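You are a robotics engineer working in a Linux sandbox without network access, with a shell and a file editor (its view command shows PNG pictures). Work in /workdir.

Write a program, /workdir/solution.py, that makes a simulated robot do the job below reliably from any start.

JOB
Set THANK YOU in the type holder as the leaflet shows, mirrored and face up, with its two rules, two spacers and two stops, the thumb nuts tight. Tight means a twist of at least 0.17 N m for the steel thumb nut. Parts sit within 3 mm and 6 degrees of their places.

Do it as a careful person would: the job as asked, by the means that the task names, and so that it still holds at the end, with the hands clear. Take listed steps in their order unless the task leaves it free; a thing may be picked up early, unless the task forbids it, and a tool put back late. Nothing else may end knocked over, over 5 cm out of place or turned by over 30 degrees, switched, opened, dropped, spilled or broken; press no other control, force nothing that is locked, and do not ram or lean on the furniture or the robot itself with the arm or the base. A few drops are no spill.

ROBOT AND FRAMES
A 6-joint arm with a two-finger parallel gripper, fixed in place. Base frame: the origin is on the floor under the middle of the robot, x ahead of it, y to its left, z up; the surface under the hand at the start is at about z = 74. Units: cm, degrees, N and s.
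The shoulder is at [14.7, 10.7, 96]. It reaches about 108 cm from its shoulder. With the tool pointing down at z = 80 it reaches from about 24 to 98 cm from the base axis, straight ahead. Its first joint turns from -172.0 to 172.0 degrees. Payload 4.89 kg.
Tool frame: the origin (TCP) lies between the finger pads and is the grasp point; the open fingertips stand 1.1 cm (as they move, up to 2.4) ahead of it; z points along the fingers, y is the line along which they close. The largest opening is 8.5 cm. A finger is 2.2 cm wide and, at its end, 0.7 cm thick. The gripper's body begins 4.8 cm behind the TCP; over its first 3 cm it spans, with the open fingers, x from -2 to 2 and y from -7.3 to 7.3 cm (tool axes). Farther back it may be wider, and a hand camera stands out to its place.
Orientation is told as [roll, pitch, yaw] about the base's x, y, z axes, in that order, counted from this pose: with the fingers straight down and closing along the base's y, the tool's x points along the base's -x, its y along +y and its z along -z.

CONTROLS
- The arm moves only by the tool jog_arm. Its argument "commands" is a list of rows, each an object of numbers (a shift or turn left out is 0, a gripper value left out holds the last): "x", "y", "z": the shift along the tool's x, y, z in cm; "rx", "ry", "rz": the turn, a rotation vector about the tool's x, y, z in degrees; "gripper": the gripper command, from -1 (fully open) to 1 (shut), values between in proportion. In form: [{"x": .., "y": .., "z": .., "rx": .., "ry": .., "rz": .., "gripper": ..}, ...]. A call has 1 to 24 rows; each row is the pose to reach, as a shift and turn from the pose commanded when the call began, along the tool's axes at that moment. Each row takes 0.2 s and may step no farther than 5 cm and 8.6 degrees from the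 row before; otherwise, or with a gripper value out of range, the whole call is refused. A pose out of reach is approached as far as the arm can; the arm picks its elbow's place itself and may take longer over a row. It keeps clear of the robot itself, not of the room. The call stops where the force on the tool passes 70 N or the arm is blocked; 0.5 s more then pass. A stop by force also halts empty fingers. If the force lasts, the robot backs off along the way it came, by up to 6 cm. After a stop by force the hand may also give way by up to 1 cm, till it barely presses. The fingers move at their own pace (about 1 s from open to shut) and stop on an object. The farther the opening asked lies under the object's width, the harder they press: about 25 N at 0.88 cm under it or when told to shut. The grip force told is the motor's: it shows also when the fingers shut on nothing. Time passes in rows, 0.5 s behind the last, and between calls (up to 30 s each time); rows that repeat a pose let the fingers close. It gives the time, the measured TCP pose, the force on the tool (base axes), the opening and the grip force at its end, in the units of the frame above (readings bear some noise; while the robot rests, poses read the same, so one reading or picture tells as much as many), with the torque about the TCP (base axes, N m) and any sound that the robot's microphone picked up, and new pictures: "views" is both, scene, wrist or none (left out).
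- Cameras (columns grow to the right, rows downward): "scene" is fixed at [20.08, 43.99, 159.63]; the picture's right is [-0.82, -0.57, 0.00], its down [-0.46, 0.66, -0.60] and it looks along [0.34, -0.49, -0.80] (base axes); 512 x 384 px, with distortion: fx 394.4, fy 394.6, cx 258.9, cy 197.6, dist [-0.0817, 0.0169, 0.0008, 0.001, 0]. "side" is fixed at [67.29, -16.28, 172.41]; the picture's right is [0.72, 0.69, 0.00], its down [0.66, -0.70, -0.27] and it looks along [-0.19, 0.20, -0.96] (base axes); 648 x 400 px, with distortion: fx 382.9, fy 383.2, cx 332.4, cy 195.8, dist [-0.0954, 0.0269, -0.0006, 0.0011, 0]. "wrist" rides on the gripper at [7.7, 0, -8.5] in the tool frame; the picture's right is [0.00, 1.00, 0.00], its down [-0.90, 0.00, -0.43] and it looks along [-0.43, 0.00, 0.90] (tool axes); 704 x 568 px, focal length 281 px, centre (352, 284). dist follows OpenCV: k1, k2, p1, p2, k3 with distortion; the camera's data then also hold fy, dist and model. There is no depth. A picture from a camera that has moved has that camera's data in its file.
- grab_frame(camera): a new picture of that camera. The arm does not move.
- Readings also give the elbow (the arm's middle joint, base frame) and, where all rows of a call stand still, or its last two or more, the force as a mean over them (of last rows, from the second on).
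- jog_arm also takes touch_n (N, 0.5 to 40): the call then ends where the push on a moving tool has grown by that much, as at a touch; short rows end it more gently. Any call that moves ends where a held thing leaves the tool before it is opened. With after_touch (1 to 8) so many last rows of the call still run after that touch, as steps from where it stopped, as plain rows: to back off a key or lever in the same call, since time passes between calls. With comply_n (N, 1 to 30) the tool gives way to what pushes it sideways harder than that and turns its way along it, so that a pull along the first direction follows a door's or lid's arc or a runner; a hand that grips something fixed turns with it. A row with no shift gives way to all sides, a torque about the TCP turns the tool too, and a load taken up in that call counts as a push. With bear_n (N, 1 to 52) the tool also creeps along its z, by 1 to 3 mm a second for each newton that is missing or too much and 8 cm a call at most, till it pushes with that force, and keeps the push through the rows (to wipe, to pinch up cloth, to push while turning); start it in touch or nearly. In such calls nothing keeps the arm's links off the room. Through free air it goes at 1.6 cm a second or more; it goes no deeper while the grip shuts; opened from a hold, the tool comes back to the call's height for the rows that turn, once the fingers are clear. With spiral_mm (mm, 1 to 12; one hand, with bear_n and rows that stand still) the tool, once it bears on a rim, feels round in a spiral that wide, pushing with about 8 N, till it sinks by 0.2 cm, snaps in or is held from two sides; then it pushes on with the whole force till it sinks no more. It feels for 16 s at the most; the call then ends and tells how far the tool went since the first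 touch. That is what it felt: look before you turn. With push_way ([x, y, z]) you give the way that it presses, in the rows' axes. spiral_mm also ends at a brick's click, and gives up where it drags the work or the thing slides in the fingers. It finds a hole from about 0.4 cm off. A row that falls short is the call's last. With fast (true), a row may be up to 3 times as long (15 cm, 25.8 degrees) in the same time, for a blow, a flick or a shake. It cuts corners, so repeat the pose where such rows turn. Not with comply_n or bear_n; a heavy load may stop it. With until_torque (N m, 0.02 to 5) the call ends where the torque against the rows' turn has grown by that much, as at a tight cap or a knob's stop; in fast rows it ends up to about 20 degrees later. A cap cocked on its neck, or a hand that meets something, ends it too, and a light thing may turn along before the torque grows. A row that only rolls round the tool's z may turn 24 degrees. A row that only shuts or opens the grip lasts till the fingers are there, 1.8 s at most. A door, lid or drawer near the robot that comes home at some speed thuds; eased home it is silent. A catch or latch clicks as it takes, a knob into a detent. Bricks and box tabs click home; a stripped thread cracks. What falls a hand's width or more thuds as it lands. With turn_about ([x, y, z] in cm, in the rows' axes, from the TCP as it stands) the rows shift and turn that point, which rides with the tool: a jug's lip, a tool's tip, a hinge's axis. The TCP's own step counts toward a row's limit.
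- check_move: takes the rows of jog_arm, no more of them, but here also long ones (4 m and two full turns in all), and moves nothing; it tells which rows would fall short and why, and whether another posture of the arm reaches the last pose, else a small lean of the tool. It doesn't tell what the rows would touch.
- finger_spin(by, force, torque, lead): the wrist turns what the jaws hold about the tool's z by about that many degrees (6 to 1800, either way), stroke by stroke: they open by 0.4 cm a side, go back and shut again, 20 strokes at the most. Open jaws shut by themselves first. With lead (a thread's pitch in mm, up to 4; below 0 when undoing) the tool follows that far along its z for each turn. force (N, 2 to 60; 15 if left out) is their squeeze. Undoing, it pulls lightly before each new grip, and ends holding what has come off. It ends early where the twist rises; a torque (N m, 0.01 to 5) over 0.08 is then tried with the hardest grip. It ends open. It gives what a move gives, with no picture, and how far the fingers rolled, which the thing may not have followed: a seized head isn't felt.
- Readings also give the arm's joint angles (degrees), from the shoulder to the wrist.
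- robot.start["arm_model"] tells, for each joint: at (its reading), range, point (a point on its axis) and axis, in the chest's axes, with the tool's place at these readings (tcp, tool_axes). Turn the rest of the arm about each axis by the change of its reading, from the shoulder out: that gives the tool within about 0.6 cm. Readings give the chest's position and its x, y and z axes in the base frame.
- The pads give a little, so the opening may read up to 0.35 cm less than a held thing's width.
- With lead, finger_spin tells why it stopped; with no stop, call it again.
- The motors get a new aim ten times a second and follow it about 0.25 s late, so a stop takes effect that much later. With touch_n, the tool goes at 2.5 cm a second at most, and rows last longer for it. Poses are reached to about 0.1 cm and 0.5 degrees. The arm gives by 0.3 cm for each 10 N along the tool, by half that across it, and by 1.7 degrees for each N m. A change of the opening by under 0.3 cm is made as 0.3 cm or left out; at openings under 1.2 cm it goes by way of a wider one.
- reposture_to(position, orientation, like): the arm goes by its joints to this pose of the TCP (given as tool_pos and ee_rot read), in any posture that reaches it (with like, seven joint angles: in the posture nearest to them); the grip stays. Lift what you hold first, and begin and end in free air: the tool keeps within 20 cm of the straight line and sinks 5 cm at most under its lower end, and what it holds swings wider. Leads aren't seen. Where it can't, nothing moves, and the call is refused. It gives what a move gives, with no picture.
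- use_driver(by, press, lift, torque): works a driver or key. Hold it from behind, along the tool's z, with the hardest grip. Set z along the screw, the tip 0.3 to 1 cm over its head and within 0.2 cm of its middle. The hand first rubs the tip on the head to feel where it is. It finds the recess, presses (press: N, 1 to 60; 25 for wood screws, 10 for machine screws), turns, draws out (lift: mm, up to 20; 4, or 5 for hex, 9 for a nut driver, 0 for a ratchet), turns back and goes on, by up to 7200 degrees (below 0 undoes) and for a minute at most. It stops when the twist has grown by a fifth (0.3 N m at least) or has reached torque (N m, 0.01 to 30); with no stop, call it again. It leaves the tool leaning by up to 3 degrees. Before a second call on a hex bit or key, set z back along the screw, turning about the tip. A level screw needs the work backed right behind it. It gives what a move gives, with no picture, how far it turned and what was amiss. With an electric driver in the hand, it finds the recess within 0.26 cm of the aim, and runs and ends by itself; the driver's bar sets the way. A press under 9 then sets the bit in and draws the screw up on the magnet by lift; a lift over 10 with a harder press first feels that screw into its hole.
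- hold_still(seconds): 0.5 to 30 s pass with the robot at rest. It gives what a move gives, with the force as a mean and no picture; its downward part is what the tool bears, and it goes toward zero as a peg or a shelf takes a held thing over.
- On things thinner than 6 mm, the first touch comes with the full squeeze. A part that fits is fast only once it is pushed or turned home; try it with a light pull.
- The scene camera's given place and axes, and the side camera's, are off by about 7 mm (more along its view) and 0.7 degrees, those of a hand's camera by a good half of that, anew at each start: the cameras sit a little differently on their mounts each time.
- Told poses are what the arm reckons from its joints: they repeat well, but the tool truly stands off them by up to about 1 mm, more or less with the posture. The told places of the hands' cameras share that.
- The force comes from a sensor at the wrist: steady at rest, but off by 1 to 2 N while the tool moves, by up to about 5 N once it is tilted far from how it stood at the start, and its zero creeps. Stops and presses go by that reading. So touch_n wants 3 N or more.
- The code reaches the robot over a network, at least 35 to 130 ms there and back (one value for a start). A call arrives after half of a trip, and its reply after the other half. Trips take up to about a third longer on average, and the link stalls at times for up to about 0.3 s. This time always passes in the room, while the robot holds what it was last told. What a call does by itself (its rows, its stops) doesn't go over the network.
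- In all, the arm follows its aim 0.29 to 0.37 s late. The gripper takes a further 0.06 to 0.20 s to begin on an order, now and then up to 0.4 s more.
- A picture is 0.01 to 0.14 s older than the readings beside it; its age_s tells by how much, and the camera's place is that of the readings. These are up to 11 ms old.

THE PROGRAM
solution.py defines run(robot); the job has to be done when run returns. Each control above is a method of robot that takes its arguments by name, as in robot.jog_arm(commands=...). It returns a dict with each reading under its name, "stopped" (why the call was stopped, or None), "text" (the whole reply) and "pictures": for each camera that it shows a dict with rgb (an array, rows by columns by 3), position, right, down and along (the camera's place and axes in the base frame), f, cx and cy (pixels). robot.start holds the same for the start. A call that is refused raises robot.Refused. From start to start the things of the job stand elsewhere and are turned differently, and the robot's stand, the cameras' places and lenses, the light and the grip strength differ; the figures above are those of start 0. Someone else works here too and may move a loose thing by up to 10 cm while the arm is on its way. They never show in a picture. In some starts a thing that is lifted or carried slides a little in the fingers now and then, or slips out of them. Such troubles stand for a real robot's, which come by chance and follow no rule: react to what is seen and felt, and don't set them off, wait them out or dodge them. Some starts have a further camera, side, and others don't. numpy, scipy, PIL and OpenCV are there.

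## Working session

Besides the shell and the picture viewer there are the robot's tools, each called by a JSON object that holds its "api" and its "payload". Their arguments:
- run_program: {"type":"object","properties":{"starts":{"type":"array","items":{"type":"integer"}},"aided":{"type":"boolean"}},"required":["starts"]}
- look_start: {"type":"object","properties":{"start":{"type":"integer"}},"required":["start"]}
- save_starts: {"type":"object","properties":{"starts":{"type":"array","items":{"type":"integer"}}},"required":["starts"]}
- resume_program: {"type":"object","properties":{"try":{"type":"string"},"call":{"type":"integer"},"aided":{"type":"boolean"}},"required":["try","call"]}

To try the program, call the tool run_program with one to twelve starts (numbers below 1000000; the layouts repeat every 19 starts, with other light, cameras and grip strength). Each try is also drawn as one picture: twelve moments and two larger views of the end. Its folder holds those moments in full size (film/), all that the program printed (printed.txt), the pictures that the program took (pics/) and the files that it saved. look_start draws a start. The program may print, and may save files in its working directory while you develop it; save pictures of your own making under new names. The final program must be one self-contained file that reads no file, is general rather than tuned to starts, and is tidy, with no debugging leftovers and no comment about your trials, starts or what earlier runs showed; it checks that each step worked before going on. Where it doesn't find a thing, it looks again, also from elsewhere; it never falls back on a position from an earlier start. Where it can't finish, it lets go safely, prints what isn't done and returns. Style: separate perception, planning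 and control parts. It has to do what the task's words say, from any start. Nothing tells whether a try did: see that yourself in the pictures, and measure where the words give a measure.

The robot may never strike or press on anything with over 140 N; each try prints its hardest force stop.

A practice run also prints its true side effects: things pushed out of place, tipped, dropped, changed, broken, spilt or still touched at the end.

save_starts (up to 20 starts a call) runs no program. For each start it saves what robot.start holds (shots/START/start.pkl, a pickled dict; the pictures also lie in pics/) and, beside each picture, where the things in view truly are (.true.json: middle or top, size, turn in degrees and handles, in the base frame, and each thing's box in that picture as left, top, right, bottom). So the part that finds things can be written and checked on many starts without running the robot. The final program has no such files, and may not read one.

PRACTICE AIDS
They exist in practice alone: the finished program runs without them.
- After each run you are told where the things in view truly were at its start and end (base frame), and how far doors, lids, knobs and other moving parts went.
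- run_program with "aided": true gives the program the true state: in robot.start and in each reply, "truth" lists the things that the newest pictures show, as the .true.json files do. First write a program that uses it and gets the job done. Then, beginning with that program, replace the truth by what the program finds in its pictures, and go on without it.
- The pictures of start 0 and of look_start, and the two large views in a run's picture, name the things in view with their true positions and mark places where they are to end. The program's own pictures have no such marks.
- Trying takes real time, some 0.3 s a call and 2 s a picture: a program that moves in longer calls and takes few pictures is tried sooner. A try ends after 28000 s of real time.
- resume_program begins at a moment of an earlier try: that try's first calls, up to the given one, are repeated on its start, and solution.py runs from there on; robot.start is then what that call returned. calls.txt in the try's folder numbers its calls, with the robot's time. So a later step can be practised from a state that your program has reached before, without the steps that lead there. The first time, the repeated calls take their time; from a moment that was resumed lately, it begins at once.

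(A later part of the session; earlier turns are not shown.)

```bash
cd /workdir; cut -c1-210 runs/011_start0/log.txt | sed 's/  */ /g' | awk '/STEP [HAKYU] /{skip=1} /STEP [TNOsnr]/{skip=0} /STEP spacer/{skip=1} !skip'
```

```text
 look #0 t=3
 look #1 t=6
 look #2 t=10
 look #3 t=13
 look #4 t=17
 calibrate [ 0.253 0.492 -0.174 -0.009 -0.242 -0.125] [ 62.07 -6.584 73.966 0. -0. -89.691] 0.93
 look #5 t=20
 look #6 t=22
 look #7 t=24
 look #8 t=26
 look #9 t=28
 look #10 t=30
 look #11 t=32
 look #12 t=34
 calibrate [ 0.244 0.467 -0.166 -0.074 -0.305 0.136] [ 62.03 -6.588 73.956 0. -0. -89.962] 0.95
 survey A E H K L N O T U Y nut nut rule rule spacer spacer stop stop
STEP T on the first line's side
 grasp T q0.93 r32 [ 61.209 32.099 73.956 0. -0. -97.292] -> [-0.4 0. 3.5 0. -0. 0. ] final True open 4.2
 look #13 t=44
 grasp T q0.95 r23 [ 61.205 32.07 73.956 0. -0. -97.231] -> [-0.4 0. 3.5 0. -0. 0. ] final True open 4.2
 feel [ 0. 0. -3.53] 6 -> False H[-39.138 -0.794 3.524 0.4 -0. -7.238] F[0.0, 0.0, -0.2]
 grip False 2.54 0.0 16.7
PRINT T on the first line's side: the fingers missed the T
 look #14 t=56
 grasp T q0.94 r25 [ 62.696 40.661 73.956 0. -0. -90.864] -> [-0.4 0. 3.5 0. -0. 0. ] final True open 4.2
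 look #15 t=60
 grasp T q0.94 r23 [ 62.672 40.638 73.956 0. -0. -91.102] -> [-0.4 0. 3.5 0. -0. 0. ] final True open 4.2
 feel [ 0. 0. -3.51] 6 -> False H[-47.587 0.702 3.574 0. -0.1 -1.238] F[0.0, 0.1, 0.6]
 grip True 2.54 2.52 24.6
 look #16 t=74
 measure_held q1.00 [ 0.046 -0.005 -0.08 0.001 0.641 -0.001]
 measure_holder [ 0.019 -0.014 -0.025 0. -0. -0.008]
 aim [-0.021 -0.01 0.02 0.104 -0.259 0.268]
 feel [ 0. 0. -1.62] 3.5 -> True P[-1.49 2.264 0.527 0.101 -0.259 0.262] F[0.1, -0.2, 0.4]
 feel [ 0. -0.91 0. ] 4 -> True P[-0.827 2.273 0.516 0.101 -0.159 0.162] F[0.2, 1.5, -0.3]
 look #17 t=83
 measure_holder [ 0.013 -0.012 -0.01 0. -0. -0.013]
 check True (array([-0.074, 0.021, 0.005, 0.683, 1.542, 0.614]), 0.9489795918367347)
STEP N on the first line's side
 grasp N q0.95 r35 [ 51.658 17.859 73.956 0. -0. 152.927] -> [-0.2 0. 3.5 0. -0. 0. ] final True open 4.2
 look #24 t=132
 grasp N q0.95 r23 [ 51.677 17.828 73.956 0. -0. 153.035] -> [-0.2 0. 3.5 0. -0. 0. ] final True open 4.2
 feel [ 0. 0. -3.42] 6 -> False H[-24.535 -10.544 3.574 0. 0.1 62.862] F[0.5, 0.1, 0.0]
 grip True 2.54 2.52 24.7
PRINT N on the first line's side: the part slipped out of the fingers
 look #25 t=144
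 grasp N q0.94 r22 [ 52.069 17.936 73.956 0. -0. -24.169] -> [-0.2 0. 3.5 0. -0. 0. ] final True open 4.2
 look #26 t=146
 grasp N q0.94 r23 [ 52.111 17.916 73.956 0. -0. -24.284] -> [-0.2 0. 3.5 0. -0. 0. ] final True open 4.2
 feel [ 0. 0. -3.47] 6 -> False H[-24.574 -10.104 3.504 -0.2 -0.1 65.562] F[0.5, 0.2, 0.6]
 grip True 2.54 2.52 24.7
 look #27 t=156
 measure_held q1.00 [ 0.006 0.006 -0.034 0.003 0.287 -0.004]
 measure_holder [ 0.044 0.005 -0.018 0. -0. 0.023]
 aim [ 0.014 -0.032 0.026 -0.097 -0.113 0.035]
 feel [ 0. 0. -1.63] 3.5 -> True P[-7.616 2.295 0.568 -0.097 -0.113 0.057] F[0.5, 0.2, 0.7]
 feel [ 0. -0.89 0. ] 4 -> True P[-7.012 2.274 0.567 -0.097 -0.013 -0.043] F[0.5, 1.7, -0.3]
 look #28 t=164
 measure_holder [ 0.046 -0.007 -0.022 0. -0. 0.018]
 check True (array([-0.013, -0.005, -0.011, 0.177, 0.09 , -0.187]), 0.8608695652173913)
STEP O on the second line's side
 grasp O q0.95 r27 [ 70.735 29.176 73.956 0. -0. 129.887] -> [-0.1 0. 3.5 0. -0. 0. ] final True open 4.2
 look #38 t=249
 grasp O q0.91 r23 [ 70.709 29.161 73.956 0. -0. 129.997] -> [-0.1 0. 3.5 0. -0. 0. ] final True open 4.2
 feel [ 0. 0. -3.52] 6 -> False H[-35.852 8.604 3.574 0. -0. 39.962] F[0.6, 0.3, 0.4]
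 grip True 2.54 2.52 24.7
PRINT O on the second line's side: the part slipped out of the fingers
 look #39 t=260
 grasp O q0.88 r22 [ 70.427 29.562 73.956 0. -0. -52.15 ] -> [-0.1 0. 3.5 0. -0. 0. ] final True open 4.2
 look #40 t=263
 grasp O q0.92 r23 [ 70.418 29.532 73.956 0. -0. 128.373] -> [-0.1 0. 3.5 0. -0. 0. ] final True open 4.2
 feel [ 0. 0. -3.47] 6 -> False H[-36.242 8.294 3.564 0. -0.2 38.162] F[0.1, 0.5, 0.5]
 grip True 2.54 2.52 25.1
 look #41 t=274
 measure_held q1.00 [ 0.048 0. -0.118 0.002 0.684 -0.002]
 measure_holder [ 0.022 -0.016 0.003 0. -0. -0.048]
 aim [-0.029 0.034 0.013 0.199 0.184 -0.192]
 feel [ 0. 0. -1.61] 3.5 -> True P[-5.711 -2.264 1.294 0.202 0.184 -0.238] F[-1.1, 0.6, -1.2]
 feel [ 0. 0. -0.94] 5 -> False P[-5.687 -2.274 0.484 0.202 0.284 -0.238] F[0.1, 0.4, 1.1]
 feel [-0. -0.91 0. ] 4 -> True P[-5.641 -2.274 0.484 0.202 0.184 -0.238] F[-1.1, 0.0, 0.7]
 feel [-0. -0.86 0. ] 6 -> True P[-5.211 -2.291 0.474 0.102 0.184 -0.239] F[-1.3, 0.0, 0.7]
 look #42 t=285
 measure_holder [ 0.029 -0.012 -0.007 0. -0. -0.058]
 check True (array([-0.201, 0.03 , -0.113, -0.03 , 1.15 , 0.431]), 0.816)
STEP stop on the first line's side
 grasp stop q0.91 r37 [ 61.587 -12.404 73.956 0. -0. -117.991] -> [ 1.7 0. 3. 0. -0. 0. ] final True open 4.2
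 look #49 t=341
 grasp stop q0.79 r21 [ 61.568 -12.403 73.956 0. -0. -118.057] -> [ 1.7 0. 3. 0. -0. 0. ] final True open 4.2
 feel [ 0. 0. -3.52] 6 -> False H[ 7.241 -1.215 2.964 -0.1 -0. -28.238] F[0.2, 0.7, 0.6]
 grip True 2.54 2.56 24.7
 look #50 t=352
 measure_held q0.83 [-0.035 -0.021 0.068 -0.001 0.315 0.008]
 measure_holder [ 0.025 -0.011 0.004 0. -0. 0.032]
 aim [-0.038 -0.046 -0.014 -0. 0.115 0.138]
 feel [ 0. 0. -2.31] 3.5 -> True P[-13.096 2.231 1.125 -0.001 0.215 0.17 ] F[-0.3, 0.3, 0.4]
 look #51 t=372
 measure_holder [ 0.052 0.019 0.002 0. -0. 0.062]
 check True (array([-0.035, 0.018, 0.062, -0.018, 0.406, 0.212]), 0.8253012048192772)
STEP stop on the second line's side
 grasp stop q0.87 r38 [ 44.214 -10.329 73.956 0. -0. 2.585] -> [ 1.7 0. 3. 0. -0. 0. ] final True open 4.2
 look #52 t=376
 grasp stop q0.87 r21 [ 44.206 -10.345 73.956 0. -0. 2.278] -> [ 1.7 0. 3. 0. -0. 0. ] final True open 4.2
 feel [ 0. 0. -3.53] 6 -> False H[ 3.651 -16.153 3.034 -0.2 -0. 92.462] F[0.0, 0.3, 0.6]
 grip True 2.54 2.52 25.0
 look #53 t=387
 measure_held q0.91 [-0.03 -0.001 0.071 -0.001 0.123 0.004]
 measure_holder [ 0.027 0.014 0.003 0. -0. 0.047]
 aim [ 0.021 -0.027 0.034 -0.101 0.023 -0.081]
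 feel [ 0. 0. -2.41] 3.5 -> True P[-13.071 -2.347 1.058 -0.101 0.023 -0.034] F[0.3, 0.7, 0.8]
 look #54 t=395
 measure_holder [ 0.014 0.015 -0.007 0. -0. 0.078]
 check False (array([-0.247, -0.097, 0.388, -1.3 , -0.527, 0.051]), 0.718562874251497)
STEP nut on the first line's side
 grasp nut q0.85 r24 [ 70.783 -13.303 73.956 0. -0. 0.001] -> [ 0. 0. 2.7 0. -0. 0. ] final True open 4.0
 look #55 t=397
 grasp nut q0.84 r22 [ 70.789 -13.305 73.956 0. -0. 0.001] -> [ 0. 0. 2.7 0. -0. 0. ] final True open 4.0
 feel [ 0. 0. -3.46] 6 -> False H[ 6.718 8.775 2.804 -0.1 -0.1 -0.038] F[0.1, 0.2, 0.7]
 grip True 2.28 2.23 24.6
 look #56 t=407
 measure_held q0.83 [-0.098 0.05 0.102 -0. 4.488 -0. ]
 measure_holder [ 0.002 0.026 -0.011 0. -0. -0.027]
 aim [ 0.004 -0.033 0.054 0.199 0.288 -0.011]
 feel [ 0. 0. -1.4] 3.5 -> True P[-14.98 2.299 2.543 0.199 0.288 -0.023] F[-0.2, 0.6, 0.1]
 feel [ 0. 0. -0.7] 5 -> True P[-14.98 2.359 2.223 0.199 0.288 -0.023] F[-0.1, 0.3, 0.3]
 spin H[-14.916 2.27 4.674 -0.5 0.4 -69.438]t: 476.5 | mean force: [-0.2, 0.27, 0.27] | torque: [-0.02, -0.02, -0.01] | opening: 3.47 | gripper_force: 0.0 | fingers rolled: 970.0 | strokes: 6
 spin H[-14.856 2.28 4.344 0.2 0.2 -0.238]t: 529.8 | mean force: [-0.13, 0.45, 0.0] | torque: [-0.08, -0.03, -0.01] | opening: 3.47 | gripper_force: 0.0 | fingers rolled: 720.0 | strokes: 5
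 spin H[-14.956 2.3 4.374 0. -0.1 38.562]t: 579.4 | mean force: [-0.16, 0.27, 0.3] | torque: [-0.05, -0.02, 0.0] | opening: 3.47 | gripper_force: 0.0 | fingers rolled: 483.0 | strokes: 5 | stopp
 look #57 t=582
 measure_holder [ 0.018 -0.019 -0.026 0. -0. 0.012]
 check True (array([-0.004, -0.005, 0.05 , -0.304, -1.865, 0.001]), 1.0)
STEP nut on the second line's side
 grasp nut q0.84 r23 [ 73.012 -18.04 73.956 0. -0. 0.001] -> [ 0. 0. 2.7 0. -0. 0. ] final True open 4.0
 look #58 t=584
 grasp nut q0.88 r22 [ 73.018 -18.019 73.956 0. -0. 0. ] -> [ 0. 0. 2.7 0. -0. 0. ] final True open 4.0
 feel [ 0. 0. -3.47] 6 -> False H[11.42 10.992 2.764 -0.3 0.1 44.662] F[-0.2, 0.3, 0.5]
 grip True 2.28 2.29 25.1
 look #59 t=596
 measure_held q0.72 [ 0.007 -0.012 -0. -0.001 3.321 0. ]
 measure_holder [ 0.011 -0.01 -0.005 0. -0. 0.027]
 aim [ 0.043 -0.025 0.038 -0.205 0.021 -0.065]
 feel [ 0. 0. -1.39] 3.5 -> True P[-14.908 -2.312 2.145 -0.201 0.021 -0.05 ] F[-0.5, 0.3, 0.9]
 spin H[-14.909 -2.35 4.744 -0.8 -0.2 -70.038]t: 677.6 | mean force: [0.05, 0.15, 0.22] | torque: [-0.02, -0.01, -0.01] | opening: 3.47 | gripper_force: 0.1 | fingers rolled: 970.0 | strokes: 6
 spin H[-14.949 -2.29 4.204 -0.6 -0.4 0.262]t: 730.6 | mean force: [-0.05, 0.3, 0.39] | torque: [-0.05, 0.0, 0.0] | opening: 3.47 | gripper_force: 0.1 | fingers rolled: 720.0 | strokes: 5
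 spin H[-14.979 -2.34 4.284 0.5 -0.6 28.162]t: 780.7 | mean force: [-0.39, 0.44, -0.15] | torque: [-0.07, -0.04, 0.0] | opening: 3.47 | gripper_force: 0.2 | fingers rolled: 492.0 | strokes: 5 | sto
 look #60 t=783
 measure_holder [ 0.025 -0.022 0.002 0. -0. 0.041]
 check True (array([ 0.006, 0.011, -0.006, -0.362, -1.515, 0.002]), 0.9885057471264368)
STEP rule on the first line's side
 grasp rule q0.86 r24 [42.304 -2.183 73.956 0. -0. 12.968] -> [ 0. 0. 3.6 0. -0. 0. ] final True open 3.0
 look #61 t=786
 grasp rule q0.89 r23 [42.634 -2.131 73.956 0. -0. 13.024] -> [ 0. 0. 3.6 0. -0. 0. ] final True open 3.0
 feel [ 0. 0. -3.5] 6 -> False H[ -4.471 -19.487 3.554 -0.2 0.2 103.062] F[0.0, 0.1, 0.8]
 grip True 1.27 1.28 25.3
 look #62 t=797
 measure_held q0.93 [ 0.148 -0.035 -0.068 0.001 -1.608 -0.029]
 measure_holder [ 0.03 -0.032 -0.04 0. -0. -0.016]
 aim [-0.003 -0.058 -0.004 0.101 0.292 -0.052]
 feel [ 0. 0. -1.6] 3.5 -> True P[-5.078 6.188 1.366 -0. 0.192 -0.067] F[-0.1, 0.4, -1.9]
 feel [ 0. 0. -1.06] 5 -> True P[-5.045 6.198 1.026 -0. 0.292 -0.067] F[-0.1, -0.1, -1.3]
 feel [ 0. 0. -0.72] 7 -> True P[-5.045 6.198 1.016 -0. 0.292 -0.067] F[-0.4, 0.0, -1.6]
 look #63 t=805
 measure_held q0.94 [-0.499 0.004 0.007 0. 4.885 0.03 ]
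 measure_holder [ 0.035 -0.035 -0.037 0. -0. -0.019]
 aim [-0.027 0.029 0.025 0.099 -0.223 -0.019]
 feel [ 0. 0. -1.62] 3.5 -> True P[-5.021 6.263 1.216 0. -0.223 -0.038] F[-0.6, 0.2, -2.5]
 feel [ 0. 0. -0.9] 5 -> False P[-5.039 6.219 0.486 0.1 -0.423 -0.032] F[0.1, 0.4, 1.1]
 look #64 t=813
 measure_holder [-0.006 0.006 -0.032 0. -0. -0.015]
 check True (array([ 0.045, 0.048, -0.08 , 1.02 , 0.14 , 0.001]), 0.7101449275362319)
STEP rule on the second line's side
 grasp rule q0.84 r36 [ 50.717 -19.204 73.956 0. -0. 35.185] -> [ 0. 0. 3.6 0. -0. 0. ] final True open 3.0
 look #65 t=815
 grasp rule q0.89 r23 [ 50.461 -19.372 73.956 0. -0. 35.056] -> [ 0. 0. 3.6 0. -0. 0. ] final True open 3.0
 feel [ 0. 0. -3.53] 6 -> False H[ 12.785 -11.599 3.584 0. -0. -55.038] F[-0.1, 0.3, 0.3]
 grip True 1.27 1.28 24.4
 look #66 t=825
 measure_held q0.90 [ 0.141 0.002 -0.259 0.002 -1.291 -0.013]
 measure_holder [ 0.03 -0.005 0.018 0. -0. 0.013]
 aim [-0.006 -0.002 0.011 0.201 0.009 0.035]
 feel [ 0. 0. -1.61] 3.5 -> True P[-5.043 -6.238 1.589 0.101 0.209 0.046] F[-0.2, 0.2, -2.2]
 feel [ 0. 0. -1.22] 5 -> True P[-5.053 -6.248 1.579 0.101 0.209 0.046] F[-0.4, 0.2, -2.5]
 feel [ 0. 0. -1.21] 7 -> True P[-5.02 -6.248 1.119 0.101 0.309 0.046] F[-0.3, -0.1, -1.7]
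 look #67 t=833
 measure_held q0.83 [ 0.119 -0.009 -0.076 -0. 3.073 0. ]
 measure_holder [ 0.012 -0.011 0.022 0. -0. 0.123]
 aim [ 0.05 -0.024 0.013 -0. -0.018 -0.074]
 feel [ 0. 0. -1.62] 3.5 -> True P[-5.02 -6.333 1.325 0.002 0.282 0.049] F[-0.5, 0.1, -2.6]
 feel [ 0. 0. -0.95] 5 -> True P[-5.01 -6.293 1.023 0.002 0.582 0.049] F[-0.1, 0.4, -2.2]
 feel [ 0. 0. -0.65] 7 -> True P[-4.976 -6.3 1.026 -0.098 0.082 0.046] F[-0.2, 0.6, -2.1]
 look #68 t=841
 measure_held q0.85 [0.071 0.02 0.041 0. 4.34 0.035]
 measure_holder [ 0.026 -0.003 0.015 0. -0. 0.012]
 aim [-0.022 -0.002 0.08 0.108 0.322 0.072]
 feel [ 0. 0. -1.67] 3.5 -> True P[-5.07 -6.276 1.458 0.1 0.322 0.095] F[-0.5, 0.0, -2.0]
 feel [ 0. 0. -1.09] 5 -> True P[-5.123 -6.296 1.235 0.1 0.522 0.095] F[-0.5, 0.2, -2.2]
 feel [ 0. 0. -0.87] 7 -> True P[-5.053 -6.292 1.093 0.001 -0.078 0.084] F[-0.7, 0.2, -1.8]
 look #69 t=849
 measure_held q0.81 [ 0.184 -0.016 -0.015 0. 4.205 0.004]
PRINT rule on the second line's side: the rule has turned in the fingers
 feel [ 0. 0. -5.79] 4 -> True P[ -8.501 -15.943 0.181 -0.001 0.127 0.188] F[-0.6, 0.5, -1.9]
 put_down H[ -9.688 -15.994 9.924 0. -10.3 0.162]
 grasp rule q0.60 r30 [ 46.025 1.927 73.956 0. -0. -89.962] -> [ 0. 0. 3.6 0. -0. 0. ] final True open 3.0
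 look #70 t=861
 grasp rule q0.82 r22 [46.093 3.015 73.956 0. -0. 89.984] -> [ 0. 0. 3.6 0. -0. 0. ] final True open 3.0
 feel [ 0. 0. -3.48] 6 -> False H[ -9.618 -15.954 3.494 -0.4 0.1 -0.038] F[-0.8, 0.2, 0.3]
 grip True 1.27 1.28 24.3
 look #71 t=870
 measure_held q0.98 [ 0.028 -0.004 -0.058 0.001 -0.265 -0.04 ]
 measure_holder [ 0.038 0.006 -0.005 0. -0. 0.003]
 aim [ 0.05 -0.019 0.007 -0.199 0.135 -0.081]
 feel [ 0. 0. -1.61] 3.5 -> True P[-5.014 -6.263 0.582 -0.199 0.135 -0.077] F[0.0, 0.0, -1.9]
 look #72 t=880
 measure_holder [ 0.022 -0.005 0.02 0. -0. 0.04 ]
 check True (array([-0.001, 0.072, -0.031, 0.941, -0.657, -0.034]), 0.6666666666666666)
END done 16 cpu 16
```

View /workdir/runs/011_start0/film.png

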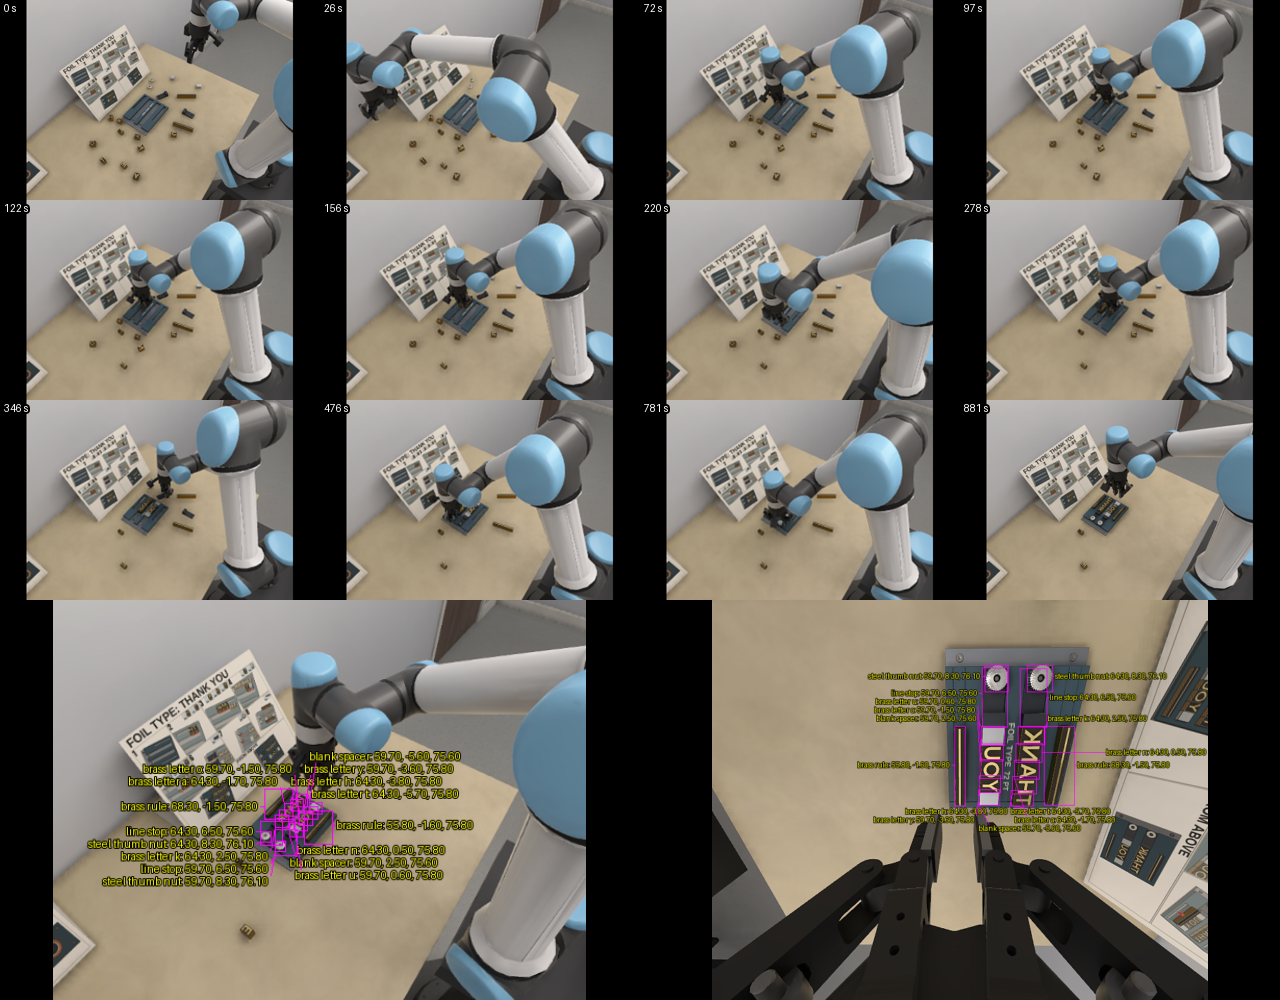

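```bash
cd /workdir && wc -l src/*.py dev/debug_main.py && cat dev/mk.sh && cat src/a_geometry.py src/b_models.py
```

```text
  115 src/a_geometry.py
  245 src/b_models.py
  222 src/c_vision.py
  267 src/d_finding.py
   81 src/e_kinematics.py
  191 src/f_planning.py
   94 src/g_arm.py
  263 src/h_job.py
   55 dev/debug_main.py
 1533 total
#!/bin/bash
cd /workdir; cat src/[a-h]_*.py > dev/lib.py; cp dev/lib.py solution.py
if [ "$1" != final ]; then cat dev/debug_main.py >> solution.py; fi
python -c "import ast;ast.parse(open('/workdir/solution.py').read())"
"""Set THANK YOU in the foil type holder, in the order that its leaflet shows.

Lengths are in cm, angles in degrees, forces in N. A frame is a 4 x 4 matrix. The frame
of a part has its origin in the middle of its underside and z up. The hand frame lies at
the TCP: x points away from the wrist camera, y is the line of closing, z points up the arm.
"""
import itertools
import math
from dataclasses import dataclass

import cv2
import numpy as np
from scipy import ndimage
from scipy.spatial.transform import Rotation


class Trouble(Exception):
    """A step did not work out."""


class Slipped(Trouble):
    """The held part has left the fingers."""


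class Missing(Trouble):
    """A part is nowhere to be seen."""


# ======================================================================================
# Geometry
# ======================================================================================

def frame(x=0.0, y=0.0, z=0.0, roll=0.0, pitch=0.0, yaw=0.0):
    """The frame at a place, turned about the fixed x, y and z axes in that order."""
    a, b, c = math.radians(roll), math.radians(pitch), math.radians(yaw)
    sa, ca, sb, cb, sc, cc = (math.sin(a), math.cos(a), math.sin(b), math.cos(b),
                              math.sin(c), math.cos(c))
    return np.array([[cc * cb, cc * sb * sa - sc * ca, cc * sb * ca + sc * sa, x],
                     [sc * cb, sc * sb * sa + cc * ca, sc * sb * ca - cc * sa, y],
                     [-sb, cb * sa, cb * ca, z],
                     [0.0, 0.0, 0.0, 1.0]])


def coordinates(T):
    """x, y, z, roll, pitch, yaw of a frame: the inverse of frame()."""
    turn = (math.atan2(T[2, 1], T[2, 2]), -math.asin(np.clip(T[2, 0], -1, 1)),
            math.atan2(T[1, 0], T[0, 0]))
    return np.r_[T[:3, 3], np.degrees(turn)]


def inverse(T):
    out = np.eye(4)
    out[:3, :3] = T[:3, :3].T
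    out[:3, 3] = -T[:3, :3].T @ T[:3, 3]
    return out


def apply(T, points):
    return np.asarray(points, float) @ T[:3, :3].T + T[:3, 3]


def yaw_of(T):
    return math.degrees(math.atan2(T[1, 0], T[0, 0]))


def wrap(angle, period=360.0):
    return (angle + period / 2) % period - period / 2


def tilt_of(T):
    return math.degrees(math.acos(np.clip(T[2, 2], -1, 1)))


def raised(T, height):
    return frame(z=height) @ T


def distance(A, B):
    """How far apart two frames are, seen from above."""
    return float(np.linalg.norm(A[:2, 3] - B[:2, 3]))


def corners(box):
    """The corners of a box (x0, x1, y0, y1, z0, z1)."""
    return np.array([(x, y, z) for x in box[0:2] for y in box[2:4] for z in box[4:6]], float)


def lid_points(box, spacing):
    """A grid of points on the upper face of a box."""
    x0, x1, y0, y1, _, z = box
    x, y = np.meshgrid(np.linspace(x0, x1, math.ceil((x1 - x0) / spacing) + 1),
                       np.linspace(y0, y1, math.ceil((y1 - y0) / spacing) + 1))
    return np.c_[x.ravel(), y.ravel(), np.full(x.size, z)]


def centred_box(length, width, top, bottom=0.0):
    return (-length / 2, length / 2, -width / 2, width / 2, bottom, top)


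def mirrored_boxes(box):
    x0, x1, y0, y1, z0, z1 = box
    return [box, (x0, x1, -y1, -y0, z0, z1)]


def arc(x, y, radius, start=0.0, end=360.0, steps=24):
    angles = np.radians(np.linspace(start, end, steps + 1))
    return [(x + radius * math.cos(a), y + radius * math.sin(a)) for a in angles]


def box_distance(points, box):
    """The signed distance of points from a box, below 0 inside it."""
    beyond = np.maximum(np.array(box[::2]) - points, points - np.array(box[1::2]))
    return np.linalg.norm(np.maximum(beyond, 0), axis=-1) + np.minimum(beyond.max(-1), 0)


# ======================================================================================
# Models of the things and of the hand
# ======================================================================================

class Shape:
    """A rigid thing: the boxes that it fills and points along the edges that it shows."""

    def __init__(self, boxes, spacing=0.15):
        self.boxes = list(boxes)
        self.spacing = spacing
        self.surface = np.concatenate([lid_points(box, 0.45) for box in boxes])
        self.points = np.zeros((0, 3))
        self.tangents = np.zeros((0, 3))
        self.lighter = np.zeros((0, 3))
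        self.edge = np.zeros(0, int)

    def line(self, start, end, lighter=(0, 0, 0), margin=0.1):
        """Add a straight edge; `lighter` points to its lighter side, where that is known."""
        start, end = np.array(start, float), np.array(end, float)
        length = np.linalg.norm(end - start)
        count = max(1, round((length - 2 * margin) / self.spacing))
        along = margin + (np.arange(count) + 0.5) / count * (length - 2 * margin)
        tangent = (end - start) / length
        self._add(start + along[:, None] * tangent, tangent, lighter)
        return self

    def circle(self, x, y, z, radius, inside=0):
        """Add a level circle that is lighter (1) or darker (-1) inside, or either (0)."""
        angles = np.linspace(0, 2 * np.pi, max(16, int(6 * radius / self.spacing)), False)
        out = np.c_[np.cos(angles), np.sin(angles), 0 * angles]
        self._add((x, y, z) + radius * out, np.cross((0, 0, 1), out), -inside * out)
        return self

    def outline(self, polygon, z, inside=0):
        """Add a level polygon, given with its inside on the left."""
        for a, b in zip(polygon, polygon[1:] + polygon[:1]):
            length = math.dist(a, b)
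            if length > 0.05:
                left = np.array([a[1] - b[1], b[0] - a[0], 0]) / length
                self.line((*a, z), (*b, z), inside * left, 0.08 if length > 0.3 else 0)
        return self

    def top(self, box, inside=0):
        x0, x1, y0, y1, _, z = box
        return self.outline([(x0, y0), (x1, y0), (x1, y1), (x0, y1)], z, inside)

    def sides(self, box):
        """Add the upright and the lower edges of a box."""
        x0, x1, y0, y1, z0, z1 = box
        plan = [(x0, y0), (x1, y0), (x1, y1), (x0, y1)]
        for corner in plan:
            self.line((*corner, z0), (*corner, z1))
        return self.outline(plan, z0)

    def _add(self, points, tangents, lighter):
        number = self.edge[-1] + 1 if len(self.edge) else 0
        self.points = np.r_[self.points, points]
        self.tangents = np.r_[self.tangents, np.broadcast_to(tangents, points.shape)]
        self.lighter = np.r_[self.lighter, np.broadcast_to(lighter, points.shape)]
        self.edge = np.r_[self.edge, np.full(len(points), number)]

    def visible_from(self, eye):
        ray = eye - self.points
        ray[np.abs(ray) < 1e-9] = 1e-9
        seen = np.ones(len(ray), bool)
        for box in self.boxes:
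            near = (np.array(box[::2]) + 0.01 - self.points) / ray
            far = (np.array(box[1::2]) - 0.01 - self.points) / ray
            enter, leave = np.minimum(near, far).max(1), np.maximum(near, far).min(1)
            seen &= (enter >= leave) | (leave <= 0)
        return seen


# The holder's frame lies on the table, under the middle of the end wall's inner face.
# x runs along the channels toward that wall and y from the second line to the first.
FLOOR_Z, RAIL_Z, THREAD_Z, STUD_Z = 0.6, 1.6, 2.1, 2.85
PLATE_X, RAIL_X, SLOT_X, STUD_X, WALL_X = -18.0, -16.21, -10.17, -14.95, 0.95
CHANNEL_Y, SLOT_Y, EDGE_Y = (0.98, 3.62), (5.575, 6.96), 7.78
LINE_Y, RULE_Y = np.mean(CHANNEL_Y), np.mean(SLOT_Y)
HOLDER_MIDDLE = frame((PLATE_X + WALL_X) / 2)


def holder_shape():
    (c0, c1), (s0, s1) = CHANNEL_Y, SLOT_Y
    boxes = [(PLATE_X, WALL_X, -EDGE_Y, EDGE_Y, 0, FLOOR_Z),
             (0, WALL_X, -EDGE_Y, EDGE_Y, 0, RAIL_Z), (RAIL_X, WALL_X, -c0, c0, 0, RAIL_Z)]
    for box in ((RAIL_X, WALL_X, c1, s0, 0, RAIL_Z), (RAIL_X, WALL_X, s1, EDGE_Y, 0, RAIL_Z),
                (RAIL_X, SLOT_X, c1, EDGE_Y, 0, RAIL_Z),
                (STUD_X - 0.3, STUD_X + 0.3, LINE_Y - 0.3, LINE_Y + 0.3, 0, STUD_Z)):
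        boxes += mirrored_boxes(box)
    shape = Shape(boxes, spacing=0.3)
    across = [(WALL_X, -EDGE_Y, EDGE_Y, RAIL_Z), (PLATE_X, -EDGE_Y, EDGE_Y, FLOOR_Z),
              (RAIL_X, -c0, c0, RAIL_Z)]
    for side in (1, -1):
        for x0, x1, y, z in ((RAIL_X, 0, c0, RAIL_Z), (RAIL_X, 0, c1, RAIL_Z),
                             (RAIL_X, 0, c0, FLOOR_Z), (RAIL_X, 0, c1, FLOOR_Z),
                             (SLOT_X, 0, s0, RAIL_Z), (SLOT_X, 0, s1, RAIL_Z),
                             (SLOT_X, 0, s0, FLOOR_Z), (SLOT_X, 0, s1, FLOOR_Z),
                             (RAIL_X, WALL_X, EDGE_Y, RAIL_Z), (PLATE_X, WALL_X, EDGE_Y, 0)):
            shape.line((x0, side * y, z), (x1, side * y, z), margin=0.2)
        across += [(x, side * y0, side * y1, z) for x, y0, y1, z in (
            (RAIL_X, c1, EDGE_Y, RAIL_Z), (SLOT_X, s0, s1, RAIL_Z), (0, c0, c1, RAIL_Z),
            (0, c0, c1, FLOOR_Z), (0, s0, s1, RAIL_Z))]
    for x, y0, y1, z in across:
        shape.line((x, y0, z), (x, y1, z), margin=0.2)
    return shape


HOLDER = holder_shape()
LEAFLET_SLOPE, LEAFLET_LENGTH = 60.0, 30.0


def symmetric(right_half):
    return right_half + [(-x, y) for x, y in right_half[::-1]]


CAP = 0.965
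GLYPHS = {  # the outlines of the mirrored faces, with the bright metal on their left
    "T": [symmetric([(.185, -CAP), (.185, .61), (.735, .61), (.735, CAP)])],
    "H": [symmetric([(.52, -.19), (.52, -CAP), (.89, -CAP), (.89, CAP), (.52, CAP), (.52, .19)])],
    "A": [symmetric([(.39, -.555), (.565, -CAP), (.97, -CAP), (.2, CAP)]),
          [(-.27, -.225), (0, .46), (.27, -.225)]],
    "N": [[(-.915, -CAP), (-.46, -CAP), (.545, .46), (.545, -CAP), (.915, -CAP), (.915, CAP),
           (.47, CAP), (-.545, -.46), (-.545, CAP), (-.915, CAP)]],
    "K": [[(-.81, -CAP), (-.345, -CAP), (.185, -.215), (.435, -.225), (.435, -CAP), (.81, -CAP),
           (.81, CAP), (.435, CAP), (.435, .05), (-.355, CAP), (-.81, CAP), (-.07, .09)]],
    "Y": [[(-.185, -CAP), (.185, -CAP), (.185, -.11), (.85, CAP), (.45, CAP), (0, .235),
           (-.45, CAP), (-.85, CAP), (-.185, -.11)]],
    "O": [arc(0, 0, 1.0, steps=32), arc(0, 0, .625, steps=24)[::-1]],
    "U": [arc(0, -.2, .78, 180, 360, 14) + [(.78, CAP), (.405, CAP)]
          + arc(0, -.2, .405, 360, 180, 8) + [(-.405, CAP), (-.78, CAP)]],
    "E": [[(-.72, -CAP), (.72, -CAP), (.72, CAP), (-.72, CAP), (-.72, .61), (.35, .61),
           (.35, .185), (-.55, .185), (-.55, -.185), (.35, -.185), (.35, -.61), (-.72, -.61)]],
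    "L": [[(-.67, -CAP), (.67, -CAP), (.67, CAP), (.3, CAP), (.3, -.61), (-.67, -.61)]],
}


@dataclass(eq=False)
class Kind:
    """A sort of part. It looks the same after a turn by `period`."""
    name: str
    length: float
    width: float
    height: float
    shape: Shape
    period: float

    @property
    def box(self):
        return centred_box(self.length, self.width, self.height)


BODY, SHOULDER, TYPE_HIGH, BEVEL = 2.54, 2.16, 2.34, 0.02
STOP_HOLE, STOP_STEP, STOP_FLAT = -1.85, 1.55, 0.9
NUT_RADIUS, BORE = 1.14, 0.33
STRIPE = [(-4.9, -0.12), (4.9, -0.12), (4.9, 0.12), (-4.9, 0.12)]


def type_kind(name, length, width, face, period):
    """A brass block with a dark shoulder and a bright, raised face."""
    body = centred_box(length - 2 * BEVEL, width - 2 * BEVEL, SHOULDER)
    shape = Shape([body], spacing=0.15 if length < 5 else 0.3).top(body, inside=-1).sides(body)
    for polygon in face:
        shape.outline(polygon, TYPE_HIGH, inside=1)
    return Kind(name, length, width, TYPE_HIGH, shape, period)


def spacer_kind():
    body = centred_box(1.98, BODY, 1.95)
    return Kind("spacer", 1.98, BODY, 1.95, Shape([body]).top(body, inside=1).sides(body), 180)


def stop_kind():
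    flat, raised = centred_box(5.85, 2.5, STOP_FLAT), (STOP_STEP, 2.925, -1.25, 1.25, 0, 1.95)
    shape = Shape([flat, raised]).top((flat[0], STOP_STEP, *flat[2:])).top(raised).sides(flat)
    for x, y, z in corners(raised)[1::2]:
        shape.line((x, y, STOP_FLAT), (x, y, z))
    return Kind("stop", 5.9, BODY, 1.95, shape.circle(STOP_HOLE, 0, STOP_FLAT, BORE), 360)


def nut_kind():
    size, height = 2 * NUT_RADIUS, 1.3
    shape = Shape([centred_box(size, size, height)], spacing=0.1)
    shape.circle(0, 0, height, NUT_RADIUS).circle(0, 0, height, BORE, inside=-1)
    return Kind("nut", size, size, height, shape, 1)


LETTERS = {name: type_kind(name, length, BODY, GLYPHS[name], 180 if name in "HNO" else 360)
           for name, length in zip("THANKYOUEL", (1.75, 2.04, 2.2, 2.12, 1.9, 1.96, 2.28, 1.81, 1.69, 1.6))}
RULE = type_kind("rule", 10.0, 1.27, [STRIPE], 180)
SPACER, STOP, NUT = spacer_kind(), stop_kind(), nut_kind()


@dataclass(eq=False)
class Part:
    """A part as it was seen: how well it matched, and from how far away."""
    kind: Kind
    frame: np.ndarray
    quality: float = 1.0
    range: float = 0.0

    @property
    def solid(self):
        return self.kind.shape.boxes, self.frame

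    def overlaps(self, other):
        points = apply(inverse(self.frame) @ other.frame, other.kind.shape.surface)
        return box_distance(points, centred_box(self.kind.length, self.kind.width, 9, -9)).min() < -0.35

    def supersedes(self, earlier):
        """Whether this sighting is to replace an earlier one at about its place."""
        turn = wrap(yaw_of(self.frame) - yaw_of(earlier.frame), self.kind.period)
        if self.kind is earlier.kind and distance(self.frame, earlier.frame) < 0.3 and abs(turn) < 3:
            return self.quality / self.range > 0.8 * earlier.quality / earlier.range
        return self.quality - self.range / 100 > earlier.quality - earlier.range / 100 - 0.1


CAMERA_IN_HAND = np.array([-7.7, 0.0, 8.5])
FINGER_HALF, FINGER_THICK, FULL_OPENING = 1.1, 0.75, 8.5


def finger_reach(opening):
    """How far the fingertips stand ahead of the TCP; they swing on links as they close."""
    return math.sqrt(5.715 ** 2 - (opening / 2 - 0.52) ** 2) - 3.24


def finger_boxes(opening):
    """The two fingers with their links, in the hand frame."""
    y, tip = opening / 2, -finger_reach(opening)
    return sum((mirrored_boxes(box) for box in (
        (-FINGER_HALF, FINGER_HALF, y, y + FINGER_THICK, tip, tip + 3.8),
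        (-0.8, 0.8, y, y + 1.35, tip + 1.3, tip + 3.8),
        (-1.95, 1.95, y, y + 1.9, tip + 3.6, tip + 7.0),
        (-1.4, 1.4, y, y + 3.6, tip + 4.4, tip + 7.0))), [])


def gripper_boxes(opening):
    return finger_boxes(opening) + [(-2.0, 2.0, -7.3, 7.3, 4.6, 8.0), (-4.2, 4.2, -6.5, 6.5, 7.8, 14.0)]


def hand_boxes(opening):
    """The gripper, the wrist and the camera, in the hand frame."""
    return gripper_boxes(opening) + [(-6, 6, -6, 6, 14, 30), (-10.2, -4.0, -2.5, 2.5, 7.2, 12.5)]
```

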